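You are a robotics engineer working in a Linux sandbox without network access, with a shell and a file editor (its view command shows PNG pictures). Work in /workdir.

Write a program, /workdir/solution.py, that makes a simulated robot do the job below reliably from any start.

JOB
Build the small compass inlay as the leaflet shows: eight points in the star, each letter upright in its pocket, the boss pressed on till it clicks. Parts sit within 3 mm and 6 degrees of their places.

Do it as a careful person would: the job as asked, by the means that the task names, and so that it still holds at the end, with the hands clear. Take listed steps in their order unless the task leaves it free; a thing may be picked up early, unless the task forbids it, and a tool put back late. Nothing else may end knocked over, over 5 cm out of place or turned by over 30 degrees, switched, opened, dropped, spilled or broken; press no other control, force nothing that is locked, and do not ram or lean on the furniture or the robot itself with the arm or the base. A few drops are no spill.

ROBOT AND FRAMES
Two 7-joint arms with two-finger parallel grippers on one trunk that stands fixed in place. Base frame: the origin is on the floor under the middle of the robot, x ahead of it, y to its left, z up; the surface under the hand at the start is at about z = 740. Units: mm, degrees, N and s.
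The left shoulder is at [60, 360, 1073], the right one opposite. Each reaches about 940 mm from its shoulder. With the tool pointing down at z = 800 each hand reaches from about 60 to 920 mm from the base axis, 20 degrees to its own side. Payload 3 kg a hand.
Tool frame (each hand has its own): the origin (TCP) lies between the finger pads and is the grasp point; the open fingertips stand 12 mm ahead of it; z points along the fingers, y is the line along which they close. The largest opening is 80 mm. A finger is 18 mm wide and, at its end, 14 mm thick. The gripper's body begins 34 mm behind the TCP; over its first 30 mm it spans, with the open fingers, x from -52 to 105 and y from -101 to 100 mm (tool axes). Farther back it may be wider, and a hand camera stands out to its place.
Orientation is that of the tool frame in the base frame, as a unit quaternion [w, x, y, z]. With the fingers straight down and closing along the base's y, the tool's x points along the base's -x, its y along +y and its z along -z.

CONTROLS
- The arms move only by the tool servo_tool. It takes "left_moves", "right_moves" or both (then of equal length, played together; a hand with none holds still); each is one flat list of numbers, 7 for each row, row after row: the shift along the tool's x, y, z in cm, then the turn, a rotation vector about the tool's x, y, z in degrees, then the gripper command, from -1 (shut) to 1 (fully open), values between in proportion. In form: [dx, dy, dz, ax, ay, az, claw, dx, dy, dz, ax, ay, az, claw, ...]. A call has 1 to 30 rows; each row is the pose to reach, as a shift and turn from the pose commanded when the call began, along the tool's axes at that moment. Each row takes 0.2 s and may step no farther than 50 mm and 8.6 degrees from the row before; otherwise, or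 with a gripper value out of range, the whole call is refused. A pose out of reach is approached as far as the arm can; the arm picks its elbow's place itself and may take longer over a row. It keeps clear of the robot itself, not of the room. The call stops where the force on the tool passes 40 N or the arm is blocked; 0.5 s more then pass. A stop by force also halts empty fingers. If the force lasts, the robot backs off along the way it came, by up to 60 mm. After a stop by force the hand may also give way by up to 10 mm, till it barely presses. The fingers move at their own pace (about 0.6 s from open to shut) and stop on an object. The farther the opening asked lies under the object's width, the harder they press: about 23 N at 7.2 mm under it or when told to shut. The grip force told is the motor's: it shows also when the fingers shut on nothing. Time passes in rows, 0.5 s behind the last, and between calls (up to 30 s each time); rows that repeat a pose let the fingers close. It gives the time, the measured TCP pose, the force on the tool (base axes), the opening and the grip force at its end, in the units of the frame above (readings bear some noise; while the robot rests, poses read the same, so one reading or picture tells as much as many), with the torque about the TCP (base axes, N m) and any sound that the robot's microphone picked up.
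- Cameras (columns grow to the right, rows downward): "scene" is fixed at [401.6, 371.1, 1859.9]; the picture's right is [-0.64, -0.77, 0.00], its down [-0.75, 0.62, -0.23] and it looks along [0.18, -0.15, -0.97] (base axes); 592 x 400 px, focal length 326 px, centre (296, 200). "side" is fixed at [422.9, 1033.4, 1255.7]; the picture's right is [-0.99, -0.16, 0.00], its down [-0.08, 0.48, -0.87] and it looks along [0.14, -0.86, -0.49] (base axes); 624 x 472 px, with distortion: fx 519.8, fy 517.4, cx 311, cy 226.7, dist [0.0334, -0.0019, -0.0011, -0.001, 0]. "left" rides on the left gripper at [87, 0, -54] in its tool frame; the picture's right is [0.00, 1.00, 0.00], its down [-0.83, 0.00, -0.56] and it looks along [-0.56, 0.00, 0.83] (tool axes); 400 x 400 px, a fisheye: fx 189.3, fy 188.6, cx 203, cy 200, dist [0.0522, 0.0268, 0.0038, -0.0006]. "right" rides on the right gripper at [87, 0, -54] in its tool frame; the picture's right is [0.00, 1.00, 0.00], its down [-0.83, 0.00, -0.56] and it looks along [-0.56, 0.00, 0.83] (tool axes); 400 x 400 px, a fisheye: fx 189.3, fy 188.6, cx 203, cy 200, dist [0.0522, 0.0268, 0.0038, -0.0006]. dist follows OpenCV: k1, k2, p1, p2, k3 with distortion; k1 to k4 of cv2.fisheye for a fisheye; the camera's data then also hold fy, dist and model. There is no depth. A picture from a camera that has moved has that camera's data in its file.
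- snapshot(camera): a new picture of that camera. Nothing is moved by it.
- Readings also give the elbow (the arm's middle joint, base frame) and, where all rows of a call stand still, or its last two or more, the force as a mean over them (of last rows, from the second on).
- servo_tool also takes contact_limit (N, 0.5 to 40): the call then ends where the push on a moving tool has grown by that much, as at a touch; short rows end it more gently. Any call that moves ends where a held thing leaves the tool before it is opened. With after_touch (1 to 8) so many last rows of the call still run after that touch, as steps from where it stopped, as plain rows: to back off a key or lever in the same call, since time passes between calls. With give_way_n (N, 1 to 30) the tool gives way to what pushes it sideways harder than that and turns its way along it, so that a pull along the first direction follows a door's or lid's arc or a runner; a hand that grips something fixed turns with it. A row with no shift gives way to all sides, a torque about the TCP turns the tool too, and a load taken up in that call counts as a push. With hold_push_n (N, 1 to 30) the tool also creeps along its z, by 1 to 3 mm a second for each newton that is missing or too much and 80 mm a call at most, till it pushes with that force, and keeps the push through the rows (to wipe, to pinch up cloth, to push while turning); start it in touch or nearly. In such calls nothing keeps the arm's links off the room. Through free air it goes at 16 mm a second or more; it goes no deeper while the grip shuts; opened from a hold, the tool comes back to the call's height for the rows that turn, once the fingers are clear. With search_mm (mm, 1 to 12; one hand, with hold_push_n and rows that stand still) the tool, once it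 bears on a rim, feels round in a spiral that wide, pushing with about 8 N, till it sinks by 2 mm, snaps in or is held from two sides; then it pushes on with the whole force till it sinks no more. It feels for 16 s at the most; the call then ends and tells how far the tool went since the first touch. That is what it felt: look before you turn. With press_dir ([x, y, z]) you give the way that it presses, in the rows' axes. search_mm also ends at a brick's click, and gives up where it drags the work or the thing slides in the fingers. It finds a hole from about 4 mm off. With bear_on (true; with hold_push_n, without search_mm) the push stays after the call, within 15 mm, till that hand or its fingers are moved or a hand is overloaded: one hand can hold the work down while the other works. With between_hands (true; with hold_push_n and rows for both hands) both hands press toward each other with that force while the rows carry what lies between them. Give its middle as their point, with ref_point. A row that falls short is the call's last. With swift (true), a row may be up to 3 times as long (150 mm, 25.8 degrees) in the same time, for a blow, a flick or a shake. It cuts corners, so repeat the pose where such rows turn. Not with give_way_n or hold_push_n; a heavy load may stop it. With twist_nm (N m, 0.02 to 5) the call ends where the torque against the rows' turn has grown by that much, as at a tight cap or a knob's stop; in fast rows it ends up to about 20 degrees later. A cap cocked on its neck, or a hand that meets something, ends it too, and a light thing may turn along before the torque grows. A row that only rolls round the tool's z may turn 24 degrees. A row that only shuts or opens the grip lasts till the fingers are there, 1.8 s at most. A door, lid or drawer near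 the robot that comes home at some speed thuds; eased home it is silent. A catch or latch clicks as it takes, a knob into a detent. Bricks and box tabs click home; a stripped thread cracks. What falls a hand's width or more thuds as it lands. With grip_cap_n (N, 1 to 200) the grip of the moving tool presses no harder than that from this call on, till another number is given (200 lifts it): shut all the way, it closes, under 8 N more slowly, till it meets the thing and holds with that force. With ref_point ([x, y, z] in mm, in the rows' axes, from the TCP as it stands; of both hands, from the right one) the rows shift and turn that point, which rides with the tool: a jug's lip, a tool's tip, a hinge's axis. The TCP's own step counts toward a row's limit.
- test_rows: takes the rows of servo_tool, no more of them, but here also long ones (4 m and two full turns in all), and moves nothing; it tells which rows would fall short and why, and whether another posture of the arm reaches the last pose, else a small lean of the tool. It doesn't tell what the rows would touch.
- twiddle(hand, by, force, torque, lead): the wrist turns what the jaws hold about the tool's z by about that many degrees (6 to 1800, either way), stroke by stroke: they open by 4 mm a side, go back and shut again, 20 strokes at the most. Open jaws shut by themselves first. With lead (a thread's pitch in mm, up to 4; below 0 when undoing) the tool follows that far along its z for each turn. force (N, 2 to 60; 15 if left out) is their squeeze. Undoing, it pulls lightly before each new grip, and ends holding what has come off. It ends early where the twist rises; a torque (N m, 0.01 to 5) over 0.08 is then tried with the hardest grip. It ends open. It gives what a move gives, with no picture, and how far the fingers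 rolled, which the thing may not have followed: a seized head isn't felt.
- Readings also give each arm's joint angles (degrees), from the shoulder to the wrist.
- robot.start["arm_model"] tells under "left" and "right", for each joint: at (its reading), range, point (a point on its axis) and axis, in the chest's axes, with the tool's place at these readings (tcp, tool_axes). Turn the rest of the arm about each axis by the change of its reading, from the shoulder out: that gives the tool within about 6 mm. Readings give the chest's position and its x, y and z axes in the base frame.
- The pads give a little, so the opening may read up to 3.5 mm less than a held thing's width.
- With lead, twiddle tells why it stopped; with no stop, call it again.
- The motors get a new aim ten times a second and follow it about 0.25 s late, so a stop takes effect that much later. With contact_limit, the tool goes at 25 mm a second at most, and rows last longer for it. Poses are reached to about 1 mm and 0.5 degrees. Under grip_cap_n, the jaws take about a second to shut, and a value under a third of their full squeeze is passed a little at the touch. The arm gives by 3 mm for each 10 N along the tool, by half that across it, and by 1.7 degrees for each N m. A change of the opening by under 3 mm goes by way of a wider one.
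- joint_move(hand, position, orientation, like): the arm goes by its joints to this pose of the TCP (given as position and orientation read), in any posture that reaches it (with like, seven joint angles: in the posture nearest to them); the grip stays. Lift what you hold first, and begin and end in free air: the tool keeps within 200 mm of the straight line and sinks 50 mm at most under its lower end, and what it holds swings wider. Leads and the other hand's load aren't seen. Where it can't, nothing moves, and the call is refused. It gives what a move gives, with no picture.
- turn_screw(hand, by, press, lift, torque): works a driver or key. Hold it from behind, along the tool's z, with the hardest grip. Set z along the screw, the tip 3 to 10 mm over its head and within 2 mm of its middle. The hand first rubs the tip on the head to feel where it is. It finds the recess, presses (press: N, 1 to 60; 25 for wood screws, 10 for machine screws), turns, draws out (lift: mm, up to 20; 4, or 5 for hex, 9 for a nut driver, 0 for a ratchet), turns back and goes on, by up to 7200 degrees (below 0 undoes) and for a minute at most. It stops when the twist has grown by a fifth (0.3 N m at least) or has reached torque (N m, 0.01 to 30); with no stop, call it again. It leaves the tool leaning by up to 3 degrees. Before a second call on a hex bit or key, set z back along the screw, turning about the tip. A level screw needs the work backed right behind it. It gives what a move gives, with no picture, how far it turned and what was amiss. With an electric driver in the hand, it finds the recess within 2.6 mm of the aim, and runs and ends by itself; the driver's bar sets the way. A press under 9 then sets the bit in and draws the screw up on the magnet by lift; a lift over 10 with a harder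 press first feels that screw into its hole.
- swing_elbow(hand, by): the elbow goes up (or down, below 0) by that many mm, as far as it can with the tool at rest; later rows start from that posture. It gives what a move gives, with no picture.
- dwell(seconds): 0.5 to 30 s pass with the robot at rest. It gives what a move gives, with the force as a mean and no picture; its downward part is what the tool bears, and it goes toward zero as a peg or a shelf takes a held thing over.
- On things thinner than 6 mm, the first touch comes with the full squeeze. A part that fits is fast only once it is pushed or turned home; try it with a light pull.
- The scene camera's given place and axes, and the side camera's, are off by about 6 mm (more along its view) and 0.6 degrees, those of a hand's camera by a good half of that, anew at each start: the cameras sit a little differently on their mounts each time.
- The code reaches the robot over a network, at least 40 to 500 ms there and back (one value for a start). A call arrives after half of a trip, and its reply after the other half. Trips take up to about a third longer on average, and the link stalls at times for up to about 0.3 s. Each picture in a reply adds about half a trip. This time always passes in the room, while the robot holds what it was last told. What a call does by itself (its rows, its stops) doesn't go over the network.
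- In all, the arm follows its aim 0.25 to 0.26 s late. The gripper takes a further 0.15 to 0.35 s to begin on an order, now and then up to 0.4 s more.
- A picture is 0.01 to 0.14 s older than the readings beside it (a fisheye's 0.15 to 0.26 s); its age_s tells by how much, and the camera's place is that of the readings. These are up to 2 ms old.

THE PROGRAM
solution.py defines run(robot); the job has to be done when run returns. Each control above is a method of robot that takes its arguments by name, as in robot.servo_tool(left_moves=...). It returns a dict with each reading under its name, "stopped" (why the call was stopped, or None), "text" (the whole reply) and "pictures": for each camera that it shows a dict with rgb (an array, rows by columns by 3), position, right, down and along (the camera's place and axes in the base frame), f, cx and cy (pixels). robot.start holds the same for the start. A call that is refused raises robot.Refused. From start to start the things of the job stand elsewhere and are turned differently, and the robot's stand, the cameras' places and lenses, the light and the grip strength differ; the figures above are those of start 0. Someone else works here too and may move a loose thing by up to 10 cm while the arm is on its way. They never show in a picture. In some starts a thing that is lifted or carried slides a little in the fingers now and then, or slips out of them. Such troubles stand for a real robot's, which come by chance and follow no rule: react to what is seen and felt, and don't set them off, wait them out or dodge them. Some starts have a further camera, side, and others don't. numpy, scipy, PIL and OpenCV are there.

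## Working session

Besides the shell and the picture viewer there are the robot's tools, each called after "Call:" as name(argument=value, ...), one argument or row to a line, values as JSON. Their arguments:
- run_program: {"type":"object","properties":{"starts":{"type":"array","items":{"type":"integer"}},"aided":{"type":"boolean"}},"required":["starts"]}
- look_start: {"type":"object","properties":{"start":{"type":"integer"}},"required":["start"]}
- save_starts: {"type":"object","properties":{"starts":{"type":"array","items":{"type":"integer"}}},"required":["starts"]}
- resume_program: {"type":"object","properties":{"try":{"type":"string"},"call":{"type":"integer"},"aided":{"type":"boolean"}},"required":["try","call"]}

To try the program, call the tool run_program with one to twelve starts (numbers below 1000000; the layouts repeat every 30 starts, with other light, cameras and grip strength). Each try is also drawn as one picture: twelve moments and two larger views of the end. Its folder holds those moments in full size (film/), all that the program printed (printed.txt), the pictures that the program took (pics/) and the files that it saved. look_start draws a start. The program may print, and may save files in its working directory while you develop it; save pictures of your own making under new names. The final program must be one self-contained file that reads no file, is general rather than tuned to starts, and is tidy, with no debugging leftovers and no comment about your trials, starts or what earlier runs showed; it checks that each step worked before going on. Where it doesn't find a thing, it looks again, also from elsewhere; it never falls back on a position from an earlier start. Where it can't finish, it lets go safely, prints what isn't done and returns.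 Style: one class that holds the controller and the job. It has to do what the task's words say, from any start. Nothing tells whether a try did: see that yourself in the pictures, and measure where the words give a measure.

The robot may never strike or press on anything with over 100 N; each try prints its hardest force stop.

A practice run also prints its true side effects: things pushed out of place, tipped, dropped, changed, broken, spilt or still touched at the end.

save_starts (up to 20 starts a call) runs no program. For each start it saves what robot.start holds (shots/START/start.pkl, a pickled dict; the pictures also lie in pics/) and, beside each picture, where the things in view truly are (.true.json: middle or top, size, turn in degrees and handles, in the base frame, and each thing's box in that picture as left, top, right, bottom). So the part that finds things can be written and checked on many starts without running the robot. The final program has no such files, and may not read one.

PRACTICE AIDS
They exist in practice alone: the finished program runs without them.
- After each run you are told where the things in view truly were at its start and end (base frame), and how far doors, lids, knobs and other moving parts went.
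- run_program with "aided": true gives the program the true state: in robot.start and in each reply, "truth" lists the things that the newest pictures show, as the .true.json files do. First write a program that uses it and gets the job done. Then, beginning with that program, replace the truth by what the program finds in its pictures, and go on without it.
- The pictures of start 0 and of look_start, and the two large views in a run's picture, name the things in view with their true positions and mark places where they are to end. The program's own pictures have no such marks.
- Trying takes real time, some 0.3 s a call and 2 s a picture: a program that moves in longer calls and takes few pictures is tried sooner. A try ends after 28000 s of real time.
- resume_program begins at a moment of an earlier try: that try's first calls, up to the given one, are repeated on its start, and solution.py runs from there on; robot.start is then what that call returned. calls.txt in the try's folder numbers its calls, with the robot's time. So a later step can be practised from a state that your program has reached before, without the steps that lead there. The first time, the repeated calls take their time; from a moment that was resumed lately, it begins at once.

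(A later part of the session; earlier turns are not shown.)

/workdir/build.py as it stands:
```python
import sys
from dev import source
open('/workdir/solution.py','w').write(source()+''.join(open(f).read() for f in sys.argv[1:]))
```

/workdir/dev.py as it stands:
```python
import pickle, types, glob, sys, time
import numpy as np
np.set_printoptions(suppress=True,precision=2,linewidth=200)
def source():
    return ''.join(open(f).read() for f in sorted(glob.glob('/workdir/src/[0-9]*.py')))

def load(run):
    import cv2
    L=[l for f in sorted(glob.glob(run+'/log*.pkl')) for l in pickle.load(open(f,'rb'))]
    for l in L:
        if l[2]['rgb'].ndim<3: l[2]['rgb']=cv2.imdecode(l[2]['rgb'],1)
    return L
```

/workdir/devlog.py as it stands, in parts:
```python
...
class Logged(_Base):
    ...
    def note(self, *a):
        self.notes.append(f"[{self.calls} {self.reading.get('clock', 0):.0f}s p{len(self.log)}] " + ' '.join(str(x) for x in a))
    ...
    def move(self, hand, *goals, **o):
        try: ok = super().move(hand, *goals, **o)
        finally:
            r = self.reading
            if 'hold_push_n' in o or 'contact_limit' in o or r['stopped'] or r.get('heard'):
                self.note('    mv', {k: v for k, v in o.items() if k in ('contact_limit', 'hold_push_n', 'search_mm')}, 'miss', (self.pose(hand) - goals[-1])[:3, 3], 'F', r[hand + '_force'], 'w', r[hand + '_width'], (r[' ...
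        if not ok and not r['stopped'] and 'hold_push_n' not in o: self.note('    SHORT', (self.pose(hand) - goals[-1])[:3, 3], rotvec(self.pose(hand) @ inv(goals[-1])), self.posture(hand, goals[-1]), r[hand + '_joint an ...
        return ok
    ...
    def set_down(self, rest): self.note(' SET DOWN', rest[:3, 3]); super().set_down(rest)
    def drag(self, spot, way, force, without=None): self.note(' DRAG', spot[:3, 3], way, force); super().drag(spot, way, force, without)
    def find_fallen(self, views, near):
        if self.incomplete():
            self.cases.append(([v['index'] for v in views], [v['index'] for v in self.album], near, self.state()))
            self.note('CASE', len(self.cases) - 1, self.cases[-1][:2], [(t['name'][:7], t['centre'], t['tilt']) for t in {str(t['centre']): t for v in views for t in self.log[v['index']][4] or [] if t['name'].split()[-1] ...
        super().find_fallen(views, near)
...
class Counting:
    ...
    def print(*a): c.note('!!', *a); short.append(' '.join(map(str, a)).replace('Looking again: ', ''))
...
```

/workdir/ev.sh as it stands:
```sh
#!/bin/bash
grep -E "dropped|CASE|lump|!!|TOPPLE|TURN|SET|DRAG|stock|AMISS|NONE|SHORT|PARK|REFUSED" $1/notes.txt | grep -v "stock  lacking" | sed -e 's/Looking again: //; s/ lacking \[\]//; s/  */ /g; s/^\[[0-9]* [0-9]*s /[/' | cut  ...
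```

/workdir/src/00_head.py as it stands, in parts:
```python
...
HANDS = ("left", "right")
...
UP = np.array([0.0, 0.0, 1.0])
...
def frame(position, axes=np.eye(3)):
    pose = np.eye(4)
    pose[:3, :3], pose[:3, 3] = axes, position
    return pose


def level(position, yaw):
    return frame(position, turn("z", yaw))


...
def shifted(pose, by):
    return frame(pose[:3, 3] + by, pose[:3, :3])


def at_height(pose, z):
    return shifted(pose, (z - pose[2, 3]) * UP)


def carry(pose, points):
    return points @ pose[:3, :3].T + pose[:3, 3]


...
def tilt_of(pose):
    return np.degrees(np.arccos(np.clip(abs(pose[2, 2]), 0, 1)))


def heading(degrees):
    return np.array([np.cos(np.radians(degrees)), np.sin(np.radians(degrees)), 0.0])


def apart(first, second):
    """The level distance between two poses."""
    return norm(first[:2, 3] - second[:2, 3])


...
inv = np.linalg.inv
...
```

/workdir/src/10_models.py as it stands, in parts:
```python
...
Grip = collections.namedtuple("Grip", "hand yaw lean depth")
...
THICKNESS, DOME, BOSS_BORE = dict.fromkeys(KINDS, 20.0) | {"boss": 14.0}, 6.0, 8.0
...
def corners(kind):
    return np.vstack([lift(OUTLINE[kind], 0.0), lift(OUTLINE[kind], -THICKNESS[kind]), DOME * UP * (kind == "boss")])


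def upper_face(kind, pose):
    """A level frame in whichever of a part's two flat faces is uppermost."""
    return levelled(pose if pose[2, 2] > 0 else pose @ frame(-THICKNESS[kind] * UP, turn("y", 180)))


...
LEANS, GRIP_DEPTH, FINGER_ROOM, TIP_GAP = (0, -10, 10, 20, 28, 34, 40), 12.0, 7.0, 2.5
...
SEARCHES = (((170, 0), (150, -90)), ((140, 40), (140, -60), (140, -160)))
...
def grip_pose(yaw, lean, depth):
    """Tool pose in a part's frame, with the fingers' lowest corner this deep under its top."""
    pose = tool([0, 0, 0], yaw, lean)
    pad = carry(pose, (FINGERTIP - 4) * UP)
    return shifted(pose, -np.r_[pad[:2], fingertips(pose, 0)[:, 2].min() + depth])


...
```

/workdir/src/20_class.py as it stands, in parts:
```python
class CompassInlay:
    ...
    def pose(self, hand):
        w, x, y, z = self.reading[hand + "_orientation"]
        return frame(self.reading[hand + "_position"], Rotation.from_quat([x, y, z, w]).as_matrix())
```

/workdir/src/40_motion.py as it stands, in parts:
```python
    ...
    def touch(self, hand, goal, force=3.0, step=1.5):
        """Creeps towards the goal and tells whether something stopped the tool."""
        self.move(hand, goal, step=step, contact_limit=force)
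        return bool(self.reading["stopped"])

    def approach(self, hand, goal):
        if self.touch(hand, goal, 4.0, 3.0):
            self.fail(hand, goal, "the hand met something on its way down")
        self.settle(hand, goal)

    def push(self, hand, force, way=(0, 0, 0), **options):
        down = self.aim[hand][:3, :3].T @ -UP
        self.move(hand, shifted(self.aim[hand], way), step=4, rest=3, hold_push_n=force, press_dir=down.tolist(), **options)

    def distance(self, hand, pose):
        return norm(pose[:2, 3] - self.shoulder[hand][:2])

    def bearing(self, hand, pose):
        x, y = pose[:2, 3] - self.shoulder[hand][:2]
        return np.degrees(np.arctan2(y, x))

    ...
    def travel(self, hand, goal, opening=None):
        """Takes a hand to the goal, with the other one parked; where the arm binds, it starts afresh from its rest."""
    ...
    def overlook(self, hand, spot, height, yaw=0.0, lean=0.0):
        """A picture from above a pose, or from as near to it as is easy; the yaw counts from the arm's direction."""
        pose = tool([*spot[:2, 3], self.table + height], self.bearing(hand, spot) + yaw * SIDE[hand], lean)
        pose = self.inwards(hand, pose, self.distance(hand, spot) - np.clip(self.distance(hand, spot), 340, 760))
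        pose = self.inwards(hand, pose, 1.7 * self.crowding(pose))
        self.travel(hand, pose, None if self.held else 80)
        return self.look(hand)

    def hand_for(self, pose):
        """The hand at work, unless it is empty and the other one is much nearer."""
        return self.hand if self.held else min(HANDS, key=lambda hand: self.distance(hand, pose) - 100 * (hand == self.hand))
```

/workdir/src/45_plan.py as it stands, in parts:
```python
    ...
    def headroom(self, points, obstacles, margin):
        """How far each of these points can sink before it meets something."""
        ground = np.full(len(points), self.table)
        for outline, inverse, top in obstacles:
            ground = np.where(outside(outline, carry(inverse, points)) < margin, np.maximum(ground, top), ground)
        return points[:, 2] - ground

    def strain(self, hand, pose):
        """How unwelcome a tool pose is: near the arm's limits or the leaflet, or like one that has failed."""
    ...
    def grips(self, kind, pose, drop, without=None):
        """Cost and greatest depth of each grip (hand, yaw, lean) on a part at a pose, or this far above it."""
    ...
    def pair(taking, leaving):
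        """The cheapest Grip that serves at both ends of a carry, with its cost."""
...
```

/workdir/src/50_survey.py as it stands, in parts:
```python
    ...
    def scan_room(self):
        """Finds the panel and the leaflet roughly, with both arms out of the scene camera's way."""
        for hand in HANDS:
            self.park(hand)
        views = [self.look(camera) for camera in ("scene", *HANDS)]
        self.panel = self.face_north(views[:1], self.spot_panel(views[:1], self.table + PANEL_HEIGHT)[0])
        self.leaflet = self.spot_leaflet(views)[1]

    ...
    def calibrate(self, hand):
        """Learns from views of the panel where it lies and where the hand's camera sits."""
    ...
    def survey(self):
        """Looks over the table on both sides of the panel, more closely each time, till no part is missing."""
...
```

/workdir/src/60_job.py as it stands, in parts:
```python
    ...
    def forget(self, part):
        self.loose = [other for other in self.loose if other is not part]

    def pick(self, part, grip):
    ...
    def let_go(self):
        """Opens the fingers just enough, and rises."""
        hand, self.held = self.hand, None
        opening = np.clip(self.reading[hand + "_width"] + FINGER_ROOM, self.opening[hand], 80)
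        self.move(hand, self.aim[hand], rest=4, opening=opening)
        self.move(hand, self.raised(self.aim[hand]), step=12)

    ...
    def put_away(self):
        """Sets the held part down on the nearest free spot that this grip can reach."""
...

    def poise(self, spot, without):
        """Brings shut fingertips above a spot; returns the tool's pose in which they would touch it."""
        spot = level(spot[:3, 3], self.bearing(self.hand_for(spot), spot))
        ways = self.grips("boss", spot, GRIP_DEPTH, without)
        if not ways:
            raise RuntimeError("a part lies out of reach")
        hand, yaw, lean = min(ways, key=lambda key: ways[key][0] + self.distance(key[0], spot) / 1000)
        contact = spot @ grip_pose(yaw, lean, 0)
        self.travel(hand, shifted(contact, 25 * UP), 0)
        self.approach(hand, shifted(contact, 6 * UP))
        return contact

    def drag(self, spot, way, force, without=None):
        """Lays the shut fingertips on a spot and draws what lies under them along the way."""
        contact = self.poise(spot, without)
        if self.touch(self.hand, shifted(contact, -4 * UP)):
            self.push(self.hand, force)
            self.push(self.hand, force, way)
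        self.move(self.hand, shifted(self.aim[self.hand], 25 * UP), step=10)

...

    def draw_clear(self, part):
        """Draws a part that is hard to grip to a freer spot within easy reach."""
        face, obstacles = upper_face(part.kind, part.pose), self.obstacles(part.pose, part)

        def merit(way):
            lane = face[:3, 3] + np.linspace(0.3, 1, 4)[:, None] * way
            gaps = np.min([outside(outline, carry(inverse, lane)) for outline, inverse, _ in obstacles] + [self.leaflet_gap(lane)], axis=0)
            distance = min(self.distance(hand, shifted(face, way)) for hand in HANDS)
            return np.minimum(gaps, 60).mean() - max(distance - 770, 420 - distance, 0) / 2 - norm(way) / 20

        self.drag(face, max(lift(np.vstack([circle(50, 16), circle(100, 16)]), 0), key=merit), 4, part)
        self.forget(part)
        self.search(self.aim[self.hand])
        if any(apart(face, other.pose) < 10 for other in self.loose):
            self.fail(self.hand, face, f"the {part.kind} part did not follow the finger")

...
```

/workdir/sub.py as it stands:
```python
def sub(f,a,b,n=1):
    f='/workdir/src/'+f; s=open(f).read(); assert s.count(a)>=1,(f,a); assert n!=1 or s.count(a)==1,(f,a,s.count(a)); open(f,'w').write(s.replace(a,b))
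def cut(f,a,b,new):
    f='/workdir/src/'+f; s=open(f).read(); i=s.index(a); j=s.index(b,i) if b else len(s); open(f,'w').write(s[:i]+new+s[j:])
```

```bash
cd /workdir && ./ev.sh runs/020_start68 140 | grep -v "!! D\." | tail -n +2 | sed -e "s/(\[[0-9, ]*\], \[[0-9, ]*\])//; s/\.0\b//g"
```

```text
[p21] dropped cream panel [722. 3.9 818.3]
[p27] CASE 0  [('cream c', [718, 0, 775], 0)]
[p27] lump cream 3212 [726. 7.2 776.1] t0 s0.92 d0.09
[p27] stock c(723,4 z785 t0 0.09)
[p28] SET DOWN [533.4 -70.6 760.2]
[p34] CASE 1  []
[p34] lump cream 2524 [532.8 -76.1 751.1] t0 s0.90 d0.11
[p34] stock c(533,-71 0.11)
[p42] !! the cream part left the fingers.
[p48] CASE 2  []
[p48] lump cream 1736 [745. 396. 751.1] t0 s0.98 d0.05
[p48] stock c(750,397 0.05)
[p56] dropped cream edge [586.2 277.6 818.5]
[p62] CASE 3  [('cream c', [578, 287, 766], 24)]
[p62] lump cream 2180 [569.4 292.8 763.1] t24 s0.84 d0.19
[p62] stock c(570,293 z773 t24 0.19)
[p63] SET DOWN [476.7 285.5 760.2]
[p69] CASE 4  []
[p69] lump cream 3440 [294. 314.2 796.2] t161 s0.33 d2.16
[p69] lump cream 2372 [482.7 285. 751.1] t0 s0.95 d0.07
[p69] stock c(478,285 0.07)
[p77] dropped cream panel [692.6 2.8 816. ]
[p83] CASE 5  [('cream c', [697, 0, 775], 0)]
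[p83] lump cream 3420 [688.2 5.3 776.1] t0 s0.88 d0.14
[p83] stock c(692,3 z785 t0 0.14)
[p84] SET DOWN [533.3 -70.4 760.2]
[p90] CASE 6  []
[p90] lump cream 2436 [537.1 -70.7 751.1] t0 s0.91 d0.09
[p90] stock c(532,-71 0.09)
[p98] dropped orange panel [642.3 207.7 813.8]
[p104] CASE 7  [('orange ', [639, 208, 775], 0)]
[p104] lump orange 3436 [643. 198.9 776.1] t0 s0.79 d0.30
[p104] stock o(641,203 z785 t0 0.30)
[p105] SET DOWN [476.9 285.5 760.2]
[p111] CASE 8  []
[p111] lump orange 2400 [477.4 280.8 751.1] t0 s0.94 d0.14
[p111] stock o(477,286 0.14)
[p125] dropped orange panel [664.9 264.7 814.5]
[p129] meas south point [ 0.5 -2.7 -0.1] [ 0. -0. 0.8] 0.04 AMISS
[p129] DRAG [633.7 135.8 775.1] [-2.7 -0.5 0. ] 6
[p133] CASE 9  [('orange ', [671, 267, 775], 0)]
[p133] lump orange 3108 [660.8 262.1 776.1] t0 s0.85 d0.25
[p133] stock o(665,264 z785 t0 0.25)
[p134] SET DOWN [476.7 285.3 760.2]
[p140] CASE 10  []
[p140] lump orange 2396 [475.9 281.1 751.1] t0 s0.93 d0.16
[p140] stock o(476,286 0.16)
[p148] !! the orange part left the fingers.
[p152] meas north-west point [-1.7 -2.2 1.8] [ 0. -0. -0.4] 0.34 AMISS
[p152] DRAG [716.6 172. 777. ] [ 2.8 0.4 -0. ] 6
[p156] CASE 11  []
[p156] lump orange 2324 [ 747.7 -103.4 751.1] t0 s0.84 d0.21
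[p156] stock o(752,-106 0.21)
[p164] dropped S edge [551.2 233.3 819.9]
[p170] CASE 12  [('south l', [479, 269, 750], 180)]
[p170] lump S 936 [478.5 269.4 749.1] t180 s0.87 d0.23
[p170] stock S(478,269 z740 t180 0.23)
[p171] TURN OVER
[p172] SET DOWN [504.4 5.5 760.2]
[p178] CASE 13  []
[p178] lump S 904 [504.8 6.5 751.3] t0 s0.97 d0.05
[p178] stock S(505,6 0.05)
[p186] dropped N edge [706.1 -32.9 818.2]
[p192] CASE 14  [('north l', [733, -77, 756], 90)]
[p192] lump N 892 [733.5 -77. 756.1] t90 s0.90 d0.17
[p192] stock N(741,-81 z756 t90 0.17)
[p192] TOPPLE N [741.5 -81. 756.1] [ 0. -1. -0.]
[p198] CASE 15  [('north l', [721, -70, 756], 90)]
[p198] lump N 872 [722.1 -69.9 756.1] t90 s0.80 d0.36
[p198] stock N(730,-75 z756 t90 0.36)
[p198] TOPPLE N [729.5 -74.7 756.1] [-0. 1. 0.]
[p204] CASE 16  [('north l', [708, -62, 756], 90)]
[p204] lump N 872 [709. -61.7 756.1] t90 s0.85 d0.26
[p204] stock N(716,-66 z756 t90 0.26)
[p204] TOPPLE N [716.5 -66.4 756.1] [ 0. -1. 0.]
[p210] CASE 17  [('north l', [722, -69, 756], 90)]
[p210] lump N 856 [722.1 -69.5 756.1] t90 s0.83 d0.29
[p210] stock N(730,-74 z756 t90 0.29)
[p210] TOPPLE N [729.6 -74.3 756.1] [ 0. -1. 0.]
[p216] CASE 18  [('north l', [711, -62, 756], 90)]
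[p216] lump N 852 [711.8 -62.4 756. ] t90 s0.79 d0.37
[p216] stock N(719,-67 z756 t90 0.37)
[p216] TOPPLE N [719.1 -67.4 756. ] [-0. 1. 0.]
[p220] meas north-east point [ 0.4 2.4 -1.8] [-0. -0. -0.] 0.16 AMISS
[p220] meas north-west point [-1.6 -1.9 0.9] [-0. 0. -0.5] 0.22 AMISS
[p220] DRAG [720.7 96.8 773.4] [-1.4 2. 0. ] 6
[p220] DRAG [716.4 171.8 776.1] [ 2.4 0.2 -0. ] 6
[p224] CASE 19  [('north l', [724, -71, 756], 90)]
[p224] lump N 828 [725.3 -71.1 756.1] t90 s0.84 d0.27
[p224] stock N(733,-76 z756 t90 0.27)
[p224] TOPPLE N [732.8 -75.9 756.1] [-0. 1. 0.]
[p230] CASE 20  [('north l', [714, -63, 756], 90)]
[p230] lump N 848 [715.4 -63.6 756.1] t90 s0.80 d0.36
[p230] stock N(723,-68 z756 t90 0.36)
[p230] !! Not in place: letter N, letter E, letter W, boss.
[p230] !! GAVE UP letter N
[p244] meas west point [-0.4 -3.9 -0.5] [-0.1 -2.8 0.7] 0.06 AMISS
[p244] meas east point [ 0.2 -3.8 -0.5] [ 0. -0. -0.3] 0.07 AMISS
[p244] DRAG [681.9 182.9 774.7] [0.4 3.9 0. ] 6
[p244] DRAG [682.8 87. 774.7] [ 0.2 -3.8 0. ] 6
[p248] dropped boss panel [675. 39.9 817.7]
[p252] meas letter E NONE
[p256] CASE 21  [('north l', [714, -63, 756], 90), ('brass c', [671, 38, 782], 24)]
[p256] lump boss 1748 [672.4 38.5 779.4] t25 s0.90 d0.21
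[p256] stock b(670,37 z786 t25 0.21)
[p257] SET DOWN [613.3 -77.9 754.2]
[p261] meas east point [ 0.5 -2.5 -0.6] [-0. -0. -1.6] 0.10 AMISS
[p261] DRAG [682.4 85.7 774.6] [ 0.5 -2.5 0. ] 6
[p265] CASE 22  [('north l', [714, -63, 756], 90)]
[p265] lump boss 1152 [610.8 -74.9 747.4] t0 s0.88 d0.32
[p265] stock b(611,-75 0.32)
[p271] !! The compass is built.
```

```bash
cd /workdir && python - <<'EOF'
from sub import *
f='60_job.py'
cut(f,'    def poise(','    def draw_clear','''    def drag(self, spot, way, force, without=None, square=False):
        """Lays the shut fingertips on a spot, upright and square to the way if asked, and draws what lies there along."""
        spot = level(spot[:3, 3], azimuth(way) if square else self.bearing(self.hand_for(spot), spot))
        ways = self.grips("boss", spot, GRIP_DEPTH, without)
        keys = [key for key in ways if not square or key[1:] in ((0, 0), (180, 0))]
        if not keys:
            raise RuntimeError("a part lies out of reach")
        hand, yaw, lean = min(keys, key=lambda key: ways[key][0] + self.distance(key[0], spot) / 1000)
        contact = spot @ grip_pose(yaw, lean, 0)
        self.travel(hand, shifted(contact, 25 * UP), 0)
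        self.approach(hand, shifted(contact, 6 * UP))
        if self.touch(hand, shifted(contact, -4 * UP)):
            self.push(hand, force)
            self.push(hand, force, way)
        self.move(hand, shifted(self.aim[hand], 25 * UP), step=10)

    def topple(self, part):
        """Rolls a part that stands on its side over by its far top edge, onto its back if there is room for that."""
        half, obstacles = THICKNESS[part.kind] / 2, self.obstacles(part.pose, part)
        ridge = np.r_[carry(part.pose, -half * UP)[:2], carry(part.pose, corners(part.kind))[:, 2].max()]
        back = -heading(azimuth(part.pose[:3, 2]))
        way = max((back, -back), key=lambda way: round(self.headroom(ridge + np.outer((25, 45), way), obstacles, 14.0).min()))
        self.drag(frame(ridge + (half + EDGE_AT) * way), ROLL * way, FORCE, part, square=True)

''')
sub('00_head.py','def apart(','''def azimuth(vector):
    return np.degrees(np.arctan2(vector[1], vector[0]))


def apart(''')
s=open('/workdir/devlog.py').read()
s=s.replace("def drag(self, spot, way, force, without=None): self.note(' DRAG', spot[:3, 3], way, force); super().drag(spot, way, force, without)","def drag(self, spot, way, force, *a, **k): self.note(' DRAG', spot[:3, 3], way, force); super().drag(spot, way, force, *a, **k)")
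open('/workdir/devlog.py','w').write(s)
EOF
cat > ex10.py <<'EOF'

EDGE_AT, ROLL, FORCE = 4.5, 26, 3
def _build(self):
    self.scan_room()
    for hand in HANDS: self.calibrate(hand)
    self.survey()
    rng = np.random.default_rng(int(self.robot.start['left_position'][0] * 10))
    def find(kind):
        where = self.aim[self.hand]; self.landings.append(where); n = len(self.loose)
        views = [self.overlook(self.hand, where, *s) for s in SEARCHES[0]]
        self.find_fallen(views, where)
        return next((p for p in self.loose[n:] if p.kind == kind), None)
    drops = 0
    for kind in ('E', 'cream', 'N', 'orange', 'S', 'cream', 'W'):
        part = min((p for p in self.loose if p.kind == kind), key=lambda p: apart(p.pose, self.panel))
        try:
            for _ in range(4):
                if drops > 13: return
                ways = {k: v for k, v in self.grips(part.kind, part.pose, -2.5, part).items() if k[2] == 0}
                cost, grip = self.pair(ways, ways)
                if cost > 6: break
                spots = []
                for side in range(8):
                    for along in (-35, 35):
                        spot = self.panel @ level([0, 0, 0], 45 * side) @ level([160 + rng.uniform(1, 8), along, 0], rng.choice([0, 180]) + rng.normal(0, 12))
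                        goal = at_height(spot @ grip_pose(*grip[1:]), self.table + 74); land = spot @ frame([60 * np.sign((inv(spot) @ self.panel)[0, 3]) * -1, 0, 0])
                        if self.strain(grip.hand, goal) < 1 and land[0, 3] < 740 and all(apart(land, u.pose) > 95 for u in self.loose if u is not part): spots.append((spot, goal))
                if not spots: break
                self.pick(part, grip); drops += 1
                spot, goal = spots[rng.integers(len(spots))]
                self.travel(grip.hand, goal); self.held = None
                self.move(grip.hand, goal, rest=5, opening=80)
                part = find(kind)
                if part and tilt_of(part.pose) > 45:
                    for _ in range(3):
                        self.topple(part); self.forget(part); part = find(kind)
                        if not part or tilt_of(part.pose) < 45: break
                    break
                if not part: break
        except RuntimeError as e:
            print(e)
            if self.held: self.put_away()
            else: self.let_go()
Logged.build = _build
EOF
python build.py devlog.py ex10.py && python -c "import solution"
```

```text
(no output)
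```

Call:
run_program(
  starts=[62,68],
  aided=true,
)

```text
start 62: the program ran to its end; ended at 888 s after 321 calls; force stops 0; side effects: none; picture: runs/021_start62/film.png
truly, at the start (base frame, mm): routed inlay panel middle [697.0, -15.0, 762.0], turned -90.0 degrees; cream compass point middle [524.0, 407.0, 750.0], turned -53.0 degrees; cream compass point middle [700.0, -268.0, 750.0], turned 13.0 degrees; cream compass point middle [549.0, -238.0, 750.0], turned 100.0 degrees; cream compass point middle [650.0, 262.0, 750.0], turned 60.0 degrees; orange compass point middle [821.0, -241.0, 750.0], turned -52.0 degrees; orange compass point middle [668.0, 457.0, 750.0], turned 17.0 degrees; orange compass point middle [388.0, -286.0, 750.0], turned 99.0 degrees; orange compass point middle [853.0, 403.0, 750.0], turned -23.0 degrees; north letter tile middle [592.0, -360.0, 750.0], turned -34.0 degrees; east letter tile middle [483.0, 88.0, 750.0], turned -134.0 degrees; south letter tile middle [782.0, 271.0, 750.0], turned -5.0 degrees; west letter tile middle [818.0, -352.0, 750.0], turned -47.0 degrees; brass center boss middle [473.0, -388.0, 750.0], turned 122.0 degrees
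truly, at the end (base frame, mm): routed inlay panel middle [697.0, -15.0, 762.0], turned -90.0 degrees; cream compass point middle [524.0, 407.0, 750.0], turned -53.0 degrees; cream compass point middle [700.0, -268.0, 750.0], turned 13.0 degrees; cream compass point middle [505.0, -135.0, 750.0], turned 37.0 degrees; cream compass point middle [650.0, 262.0, 750.0], turned 60.0 degrees; orange compass point middle [615.0, -196.0, 757.0], turned 136.0 degrees; orange compass point middle [668.0, 457.0, 750.0], turned 17.0 degrees; orange compass point middle [388.0, -286.0, 750.0], turned 99.0 degrees; orange compass point middle [853.0, 403.0, 750.0], turned -23.0 degrees; north letter tile middle [518.0, -184.0, 750.0], turned -14.0 degrees; east letter tile middle [469.0, 116.0, 750.0], turned 90.0 degrees; south letter tile middle [599.0, 154.0, 756.0], turned -4.0 degrees; west letter tile middle [424.0, -78.0, 750.0], turned -153.0 degrees; brass center boss middle [473.0, -388.0, 750.0], turned 122.0 degrees; black clamp knob middle [603.0, 535.0, 751.0], turned 90.0 degrees; white stain well middle [683.0, 540.0, 758.0], turned -90.0 degrees
truly, parts that move: sample box lid flap turns from 90 (shut) to 0 (open) degrees: 0 at the start, 0 to 0 on the way, 0 at the end; sample box left lid wing turns from 90 (shut) to 0 (open) degrees: 0 at the start, 0 to 0 on the way, 0 at the end
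the fingers missed the E part | a finger met something beside the S part

start 68: the program ran to its end; ended at 988 s after 363 calls; force stops 0; side effects: none; picture: runs/021_start68/film.png
truly, at the start (base frame, mm): routed inlay panel middle [697.0, 135.0, 762.0], turned -90.0 degrees; cream compass point middle [464.0, 387.0, 750.0], turned 179.0 degrees; cream compass point middle [748.0, -63.0, 750.0], turned 93.0 degrees; cream compass point middle [566.0, -381.0, 750.0], turned 152.0 degrees; cream compass point middle [758.0, 407.0, 750.0], turned -89.0 degrees; orange compass point middle [779.0, -232.0, 750.0], turned -107.0 degrees; orange compass point middle [488.0, 572.0, 750.0], turned -117.0 degrees; orange compass point middle [417.0, -82.0, 750.0], turned 44.0 degrees; orange compass point middle [627.0, 372.0, 750.0], turned -28.0 degrees; north letter tile middle [662.0, -104.0, 750.0], turned 85.0 degrees; east letter tile middle [656.0, 461.0, 750.0], turned 107.0 degrees; south letter tile middle [548.0, 370.0, 750.0], turned -15.0 degrees; west letter tile middle [655.0, -216.0, 750.0], turned 94.0 degrees; brass center boss middle [648.0, -295.0, 750.0], turned 173.0 degrees; sample box lid flap middle [603.0, -544.0, 741.0], turned to 0.0 degrees (shut 90.0, open 0.0)
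truly, at the end (base frame, mm): routed inlay panel middle [697.0, 135.0, 762.0], turned -90.0 degrees; cream compass point middle [464.0, 387.0, 750.0], turned 179.0 degrees; cream compass point middle [505.0, 143.0, 757.0], turned 86.0 degrees; cream compass point middle [566.0, -381.0, 750.0], turned 152.0 degrees; cream compass point middle [758.0, 407.0, 750.0], turned -89.0 degrees; orange compass point middle [779.0, -232.0, 750.0], turned -107.0 degrees; orange compass point middle [488.0, 572.0, 750.0], turned -117.0 degrees; orange compass point middle [417.0, -82.0, 750.0], turned 44.0 degrees; orange compass point middle [573.0, -60.0, 750.0], turned 87.0 degrees; north letter tile middle [476.0, 218.0, 756.0], turned 9.0 degrees; east letter tile middle [479.0, 33.0, 756.0], turned -34.0 degrees; south letter tile middle [751.0, -98.0, 750.0], turned 36.0 degrees; west letter tile middle [655.0, -216.0, 750.0], turned 94.0 degrees; brass center boss middle [648.0, -295.0, 750.0], turned 173.0 degrees; leaflet middle [996.0, 142.0, 873.0], turned -88.0 degrees; sample box left lid wing middle [478.0, -642.0, 741.0], turned to 0.0 degrees (shut 90.0, open 0.0)
truly, parts that move: sample box lid flap turns from 90 (shut) to 0 (open) degrees: 0 at the start, 0 to 0 on the way, 0 at the end; sample box left lid wing turns from 90 (shut) to 0 (open) degrees: 0 at the start, 0 to 0 on the way, 0 at the end
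the orange part left the fingers
```

```bash
cd /workdir; for r in runs/021_*; do ./ev.sh $r 100 | grep -v "CASE\|lump\|DRAG" | tail -n +2 | sed -e "s/\.0\b//g" | tr '\n' ';' | sed 's/\[p[0-9]*\] //g; s/stock //g'; echo; done; grep -A7 TOPPLE runs/021_*/notes.txt | grep hold_push | cut -d: -f2- | cut -c20-130 | head -16
```

```text
E(452,39 z740 t180 0.64);E(497,54 z740 t180 0.49);!! the fingers missed the E part;c(542,-221 z740 t180 0.16) lacking ['E'];c(443,-87 0.21) E(469,116 z740 t180 0.47);c(563,182 z740 t180 0.27);c(541,167 0.10);N(538,-188 z740 t180 0.21);N(613,-183 z768 t87 0.61) lacking ['orange'];S(523,-169 z740 t180 0.16) lacking ['orange'];!! a finger met something beside the S part;c(533,183 z740 t180 0.34) lacking ['orange', 'S'];S(424,-77 z740 t180 0.25) W(554,-135 z740 t180 0.29) c(503,-134 z740 t180 0.60) lacking ;W(600,151 z756 t90 0.62) lacking ['orange'];TOPPLE W [599.7 150.5 756. ] [-1. 0. 0.];W(600,148 z756 t90 0.42) lacking ['orange'];TOPPLE W [600.2 148.2 755.9] [ 1. 0. -0.];W(599,146 z756 t90 0.43) lacking ['orange'];TOPPLE W [599.1 146. 755.9] [ 1. 0. -0.];W(598,144 z756 t90 0.46) lacking ['orange'];
E(423,37 0.13);E(520,294 z740 t180 0.26);E(446,113 0.23);E(478,31 z756 t90 0.14);TOPPLE E [478.3 30.6 755.8] [ 1. -0. -0.];E(476,29 z756 t90 0.26);TOPPLE E [476.3 29.5 755.9] [ 1. 0. -0.];E(475,28 z756 t90 0.14);TOPPLE E [475.1 27.7 755.9] [ 1. -0. -0.];E(474,26 z756 t90 0.17);c(479,260 z740 t180 0.38);c(460,166 0.12);c(485,149 z759 t90 0.28);TOPPLE cream [485.4 149. 759.1] [-0.9 -0.4 -0. ];c(488,150 z759 t90 0.14);TOPPLE cream [487.8 150.5 759.1] [-0.9 -0.4 -0. ];c(493,150 z759 t90 0.18);TOPPLE cream [492.5 150. 759.1] [-0.9 -0.4 0. ];c(496,149 z759 t90 0.26);N(662,-73 z740 t180 0.29);N(535,-69 0.08);N(566,-54 z740 t180 0.04);N(478,216 z756 t90 0.35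);TOPPLE N [477.5 215.9 755.9] [-0. -1. -0.];N(477,213 z756 t90 0.12);TOPPLE N [476.7 212.5 755.8] [-0. -1. 0.];PARK left [142.6, -22, -133.7, 147, -43.1, 23.2, -33.2] -> [-9.2, -34.3, -11.6, 158.8, -7.;N(478,211 z756 t90 0.09);TOPPLE N [477.6 210.6 755.9] [ 0. -1. -0.];N(478,209 z756 t90 0.11);!! the orange part left the fingers;S(609,349 z740 t180 0.22) lacking ['orange'];S(751,-97 0.14) o(567,-60 z740 t180 0.30);
  0. ] F [-1.1, 0.7, 2.8] w 0.1  
 -8.6] F [0.5, 0.4, 0.1] w 0.1  
  0. ] F [-1.9, 0.5, 4.4] w 0.0  
 -9.4] F [-0.9, 0.5, -0.2] w 0.0  
  0. ] F [0.4, -0.2, 3.2] w 0.0  
 -8.8] F [0.1, 0.4, -0.3] w 0.0  
 -0.1] F [-1.4, -0.2, 1.8] w 0.0  
 -8.4] F [0.2, 0.3, -0.2] w 0.0  
  0. ] F [-0.1, -0.2, 3.8] w 0.2  
 -8.1] F [-0.2, -0.9, 0.3] w 0.2  
  0. ] F [0.0, 0.9, 3.6] w 0.2  
 -8.1] F [0.0, -0.3, -0.6] w 0.2  
  0. ] F [-0.6, 0.3, 3.4] w 0.1  
 -7.2] F [1.4, 0.4, 0.5] w 0.1  
 -0.3] F [0.7, 0.4, 2.7] w 0.0  
 -7.3] F [-0.2, 0.6, 0.7] w 0.0  
```

```bash
cd /workdir && grep -n -m1 -B3 -A6 TOPPLE runs/021_start68/notes.txt | cut -c1-150; grep -m1 "TOPPLE cream" runs/021_start68/notes.txt; sed -n '1,3p;116,122p' runs/021_start68/calls.txt | cut -c1-100; cat exbase.py | head -20
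```

```text
31-[103 264s p32] CASE 3 ([30, 31], []) [('east le', [483.0, 38.0, 756.0], 90)]
32-[103 264s p32]    lump E 916 [483.1  38.1 755.8] t90 s0.92 d0.14
33-[103 264s p32] stock E(478,31 z756 t90 0.14) lacking []
34:[103 264s p32]  TOPPLE E [478.3  30.6 755.8] [ 1. -0. -0.]
35-[103 264s p32]  DRAG [491.5  51.2 771.7] [14.1 21.9 -0. ] 3
36-[105 278s p32]     mv {'contact_limit': 4.0} miss [-0.  -0.7  0.5] F [0.4, -0.2, -0.6] w 0.0  
37-[108 282s p32]     mv {'contact_limit': 3.0} miss [ 0.5 -0.   4.4] F [-0.4, 0.3, 0.1] w 0.0 the force on the tool changed by as much as was asked; 
38-[109 284s p32]     mv {'hold_push_n': 3} miss [-0.4 -0.1 -0.1] F [-1.4, -0.2, 1.8] w 0.0  
39-[110 287s p32]     mv {'hold_push_n': 3} miss [ 0.2  0.  -8.4] F [0.2, 0.3, -0.2] w 0.0  
40-[115 296s p34] CASE 4 ([32, 33], []) [('east le', [482.0, 37.0, 756.0], 90)]
[184 489s p49]  TOPPLE cream [485.4 149.  759.1] [-0.9 -0.4 -0. ]
1 1.0 s servo_tool
2 3.1 s joint_move
3 4.1 s servo_tool
116 307.9 s servo_tool
117 309.9 s servo_tool
118 311.0 s servo_tool
119 313.1 s servo_tool
120 314.5 s servo_tool
121 317.2 s servo_tool
122 318.4 s servo_tool


import pickle
np.set_printoptions(suppress=True, precision=2, linewidth=200)
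def kind_of(t):
    for k, v in (('cream','cream'),('orange','orange'),('north','N'),('east','E'),('south','S'),('west','W'),('boss','boss'),('panel','panel')):
        if k in t['name']: return v
def grasps(kind):
    if kind in POINTS: return [67.5, 112.5, 247.5, 292.5]
    return [0, 90, 180, 270]
class X(CompassInlay):
    log = []
    def look(self, camera, tag=''):
        r = self.robot.snapshot(camera=camera); p = r['pictures'][camera]; self.truth = r.get('truth')
        self.log.append((tag, camera, p, {k: v for k, v in self.reading.items() if k not in ('pictures', 'text')}, self.truth))
        return self.prepare(camera, p)
    def say(self, h, tag, ref=None):
        r = self.reading; p = self.pose(h)[:3, 3]
        print('  ', tag, p if ref is None else (inv(ref) @ self.pose(h))[:3, 3], 'F', r.get(h + '_mean force', r[h + '_force']), 'w', r[h + '_width'], r['stopped'] and r['stopped'][:150], r.get('sound', ''))
    def calibrate(self, h, C):
```

```bash
cd /workdir && python - <<'EOF'
from dev import *
exec(source())
C=pickle.load(open('runs/021_start68/cases.pkl','rb'))
pickle.dump(C[3][3],open('st103.pkl','wb'))
EOF
cat > ex11.py <<'EOF'

EDGE_AT, ROLL, FORCE = 4.5, 26, 3
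def _init(self, robot):
    self.robot = robot; self.__dict__.update(pickle.load(open('/workdir/' + STATE, 'rb'))); self.album = []
    self.reading = robot.dwell(seconds=0.5)
def _build(self):
    global EDGE_AT, ROLL, FORCE
    def find():
        where = self.aim[self.hand]; self.landings.append(where); self.loose = [p for p in self.loose if p.kind != KIND or apart(p.pose, where) > 150]; n = len(self.loose)
        views = [self.overlook(self.hand, where, *s) for s in SEARCHES[0]]
        self.find_fallen(views, where)
        return self.loose[n]
    def stand(part):
        ways = {k: v for k, v in self.grips(KIND, part.pose, -2.5, part).items() if k[2] == 40}
        def goal(k): return at_height(upper_face(KIND, part.pose) @ grip_pose(k[1], -28, 12), self.table + 45)
        k = min(ways, key=lambda k: ways[k][0] + self.strain(k[0], goal(k)) + 20 * (ways[k][1] < 11))
        self.pick(part, Grip(*k, 13)); self.move(k[0], shifted(self.aim[k[0]], 25 * UP), goal(k), step=10, rest=2)
        self.touch(k[0], shifted(goal(k), -30 * UP)); self.let_go()
    def shove(part, speed, rise, under, past):
        ridge = np.r_[carry(part.pose, -10 * UP)[:2], carry(part.pose, corners(KIND))[:, 2].max() - under]; way = -heading(azimuth(part.pose[:3, 2]))
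        obstacles = self.obstacles(part.pose, part)
        way = max((way, -way), key=lambda way: round(self.headroom(ridge + np.outer((-45, 25, 45), way), obstacles, 14.0).min()))
        spot = level(ridge - 39 * way - 20 * rise * UP, azimuth(way)); ways = self.grips('boss', spot, 12, part)
        hand, yaw, lean = min((k for k in ways if k[1:] in ((0, 0), (180, 0))), key=lambda k: ways[k][0])
        contact = spot @ grip_pose(yaw, lean, 0)
        self.travel(hand, shifted(contact, 25 * UP), 0); self.approach(hand, contact)
        self.move(hand, shifted(contact, (20 + past) * (way + rise * UP)), step=speed / 5 + 0.01, rest=2); self.move(hand, shifted(self.aim[hand], 30 * UP))
    part = find()
    for v in VARIANTS:
        for _ in range(2):
            if tilt_of(part.pose) < 45: stand(part); part = find()
        before = part.pose
        if v[0] == 'roll': EDGE_AT, ROLL, FORCE = v[1:]; self.topple(part)
        else: shove(part, *v[1:])
        part = find(); print(v, f'{apart(before, part.pose):.0f} zz {part.pose[2, 2]:.1f}')
Logged.__init__, Logged.build = _init, _build
STATE, KIND = 'st103.pkl', 'E'
VARIANTS = [('roll', 1, 26, 3), ('roll', -2, 26, 3), ('shove', 60, 0.2, 5, 22), ('shove', 110, 0.2, 5, 22), ('shove', 220, 0.2, 5, 22), ('shove', 110, 0, 3, 22)]
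EOF
python build.py devlog.py ex11.py && python -c "import solution"
```

```text
(no output)
```

Call:
resume_program(
  try="021_start68",
  call=103,
  aided=true,
)

```text
start 68: the program ran to its end; ended at 398 s after 47 calls; force stops 0; side effects: inlay panel is still touched; picture: runs/022_start68/film.png
truly, at the start (base frame, mm): routed inlay panel middle [697.0, 135.0, 762.0], turned -90.0 degrees; cream compass point middle [464.0, 387.0, 750.0], turned 179.0 degrees; cream compass point middle [748.0, -63.0, 750.0], turned 93.0 degrees; cream compass point middle [566.0, -381.0, 750.0], turned 152.0 degrees; cream compass point middle [758.0, 407.0, 750.0], turned -89.0 degrees; orange compass point middle [779.0, -232.0, 750.0], turned -107.0 degrees; orange compass point middle [488.0, 572.0, 750.0], turned -117.0 degrees; orange compass point middle [417.0, -82.0, 750.0], turned 44.0 degrees; orange compass point middle [627.0, 372.0, 750.0], turned -28.0 degrees; north letter tile middle [662.0, -104.0, 750.0], turned 85.0 degrees; east letter tile middle [656.0, 461.0, 750.0], turned 107.0 degrees; south letter tile middle [548.0, 370.0, 750.0], turned -15.0 degrees; west letter tile middle [655.0, -216.0, 750.0], turned 94.0 degrees; brass center boss middle [648.0, -295.0, 750.0], turned 173.0 degrees; sample box lid flap middle [603.0, -544.0, 741.0], turned to 0.0 degrees (shut 90.0, open 0.0)
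truly, at the end (base frame, mm): routed inlay panel middle [697.0, 135.0, 762.0], turned -90.0 degrees; cream compass point middle [464.0, 387.0, 750.0], turned 179.0 degrees; cream compass point middle [748.0, -63.0, 750.0], turned 93.0 degrees; cream compass point middle [566.0, -381.0, 750.0], turned 152.0 degrees; cream compass point middle [758.0, 407.0, 750.0], turned -89.0 degrees; orange compass point middle [779.0, -232.0, 750.0], turned -107.0 degrees; orange compass point middle [488.0, 572.0, 750.0], turned -117.0 degrees; orange compass point middle [417.0, -82.0, 750.0], turned 44.0 degrees; orange compass point middle [627.0, 372.0, 750.0], turned -28.0 degrees; north letter tile middle [662.0, -104.0, 750.0], turned 85.0 degrees; east letter tile middle [488.0, 47.0, 756.0], turned -31.0 degrees; south letter tile middle [548.0, 370.0, 750.0], turned -15.0 degrees; west letter tile middle [655.0, -216.0, 750.0], turned 94.0 degrees; brass center boss middle [648.0, -295.0, 750.0], turned 173.0 degrees; sample box left lid wing middle [478.0, -642.0, 741.0], turned to 0.0 degrees (shut 90.0, open 0.0); sample box lid flap middle [603.0, -544.0, 741.0], turned to 0.0 degrees (shut 90.0, open 0.0)
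truly, parts that move: sample box lid flap turns from 90 (shut) to 0 (open) degrees: 0 at the start, 0 to 0 on the way, 0 at the end; sample box left lid wing turns from 90 (shut) to 0 (open) degrees: 0 at the start, 0 to 0 on the way, 0 at the end
h(hand, contact)
                                                     ~~~~~~~~~~~~~^^^^^^^^^^^^^^^
  File "solution.py", line 808, in approach
    self.fail(hand, goal, "the hand met something on its way down")
    ~~~~~~~~~^^^^^^^^^^^^^^^^^^^^^^^^^^^^^^^^^^^^^^^^^^^^^^^^^^^^^^
  File "solution.py", line 792, in fail
    raise RuntimeError(why)
RuntimeError: the hand met something on its way down
```

```bash
cd /workdir && ls && wc -l src/*.py && cat build.py && ls runs | tail -8
```

```text
R.pkl
an.py
ba1.py
base.py
build.py
cal.pkl
dev.py
devlog.py
ev.sh
ex1.py
ex10.py
ex11.py
ex2.py
ex3.py
ex4.py
ex5.py
ex6.py
ex7.py
ex8.py
ex9.py
exbase.py
mont.py
nn.sh
o1.txt
o2.txt
ov.py
pics
rp.py
runs
sheet.py
shots
solution.py
src
src_bak1
src_old
st103.pkl
start0
sub.py
t1.py
t10.py
t11.py
t12.py
t13.py
t14.py
t15.py
t16.py
t17.py
t18.py
t19.py
t2.py
t20.py
t21.py
t22.py
t23.py
t24.py
t25.py
t26.py
t27.py
t28.py
t29.py
t3.py
t30.py
t31.py
t32.py
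t33.py
t34.py
t35.py
t36.py
t37.py
t38.py
t39.py
t4.py
t40.py
t5.py
t6.py
t7.py
t8.py
t9.py
truth.py
v
vis.py
   97 src/00_head.py
  229 src/10_models.py
   23 src/20_class.py
  191 src/30_vision.py
  186 src/35_find.py
  158 src/40_motion.py
  103 src/45_plan.py
  109 src/50_survey.py
  307 src/60_job.py
   69 src/motion_dev.py
 1472 total
import sys
from dev import source
open('/workdir/solution.py','w').write(source()+''.join(open(f).read() for f in sys.argv[1:]))
018_start69
019_start62
019_start68
020_start62
020_start68
021_start62
021_start68
022_start68
```

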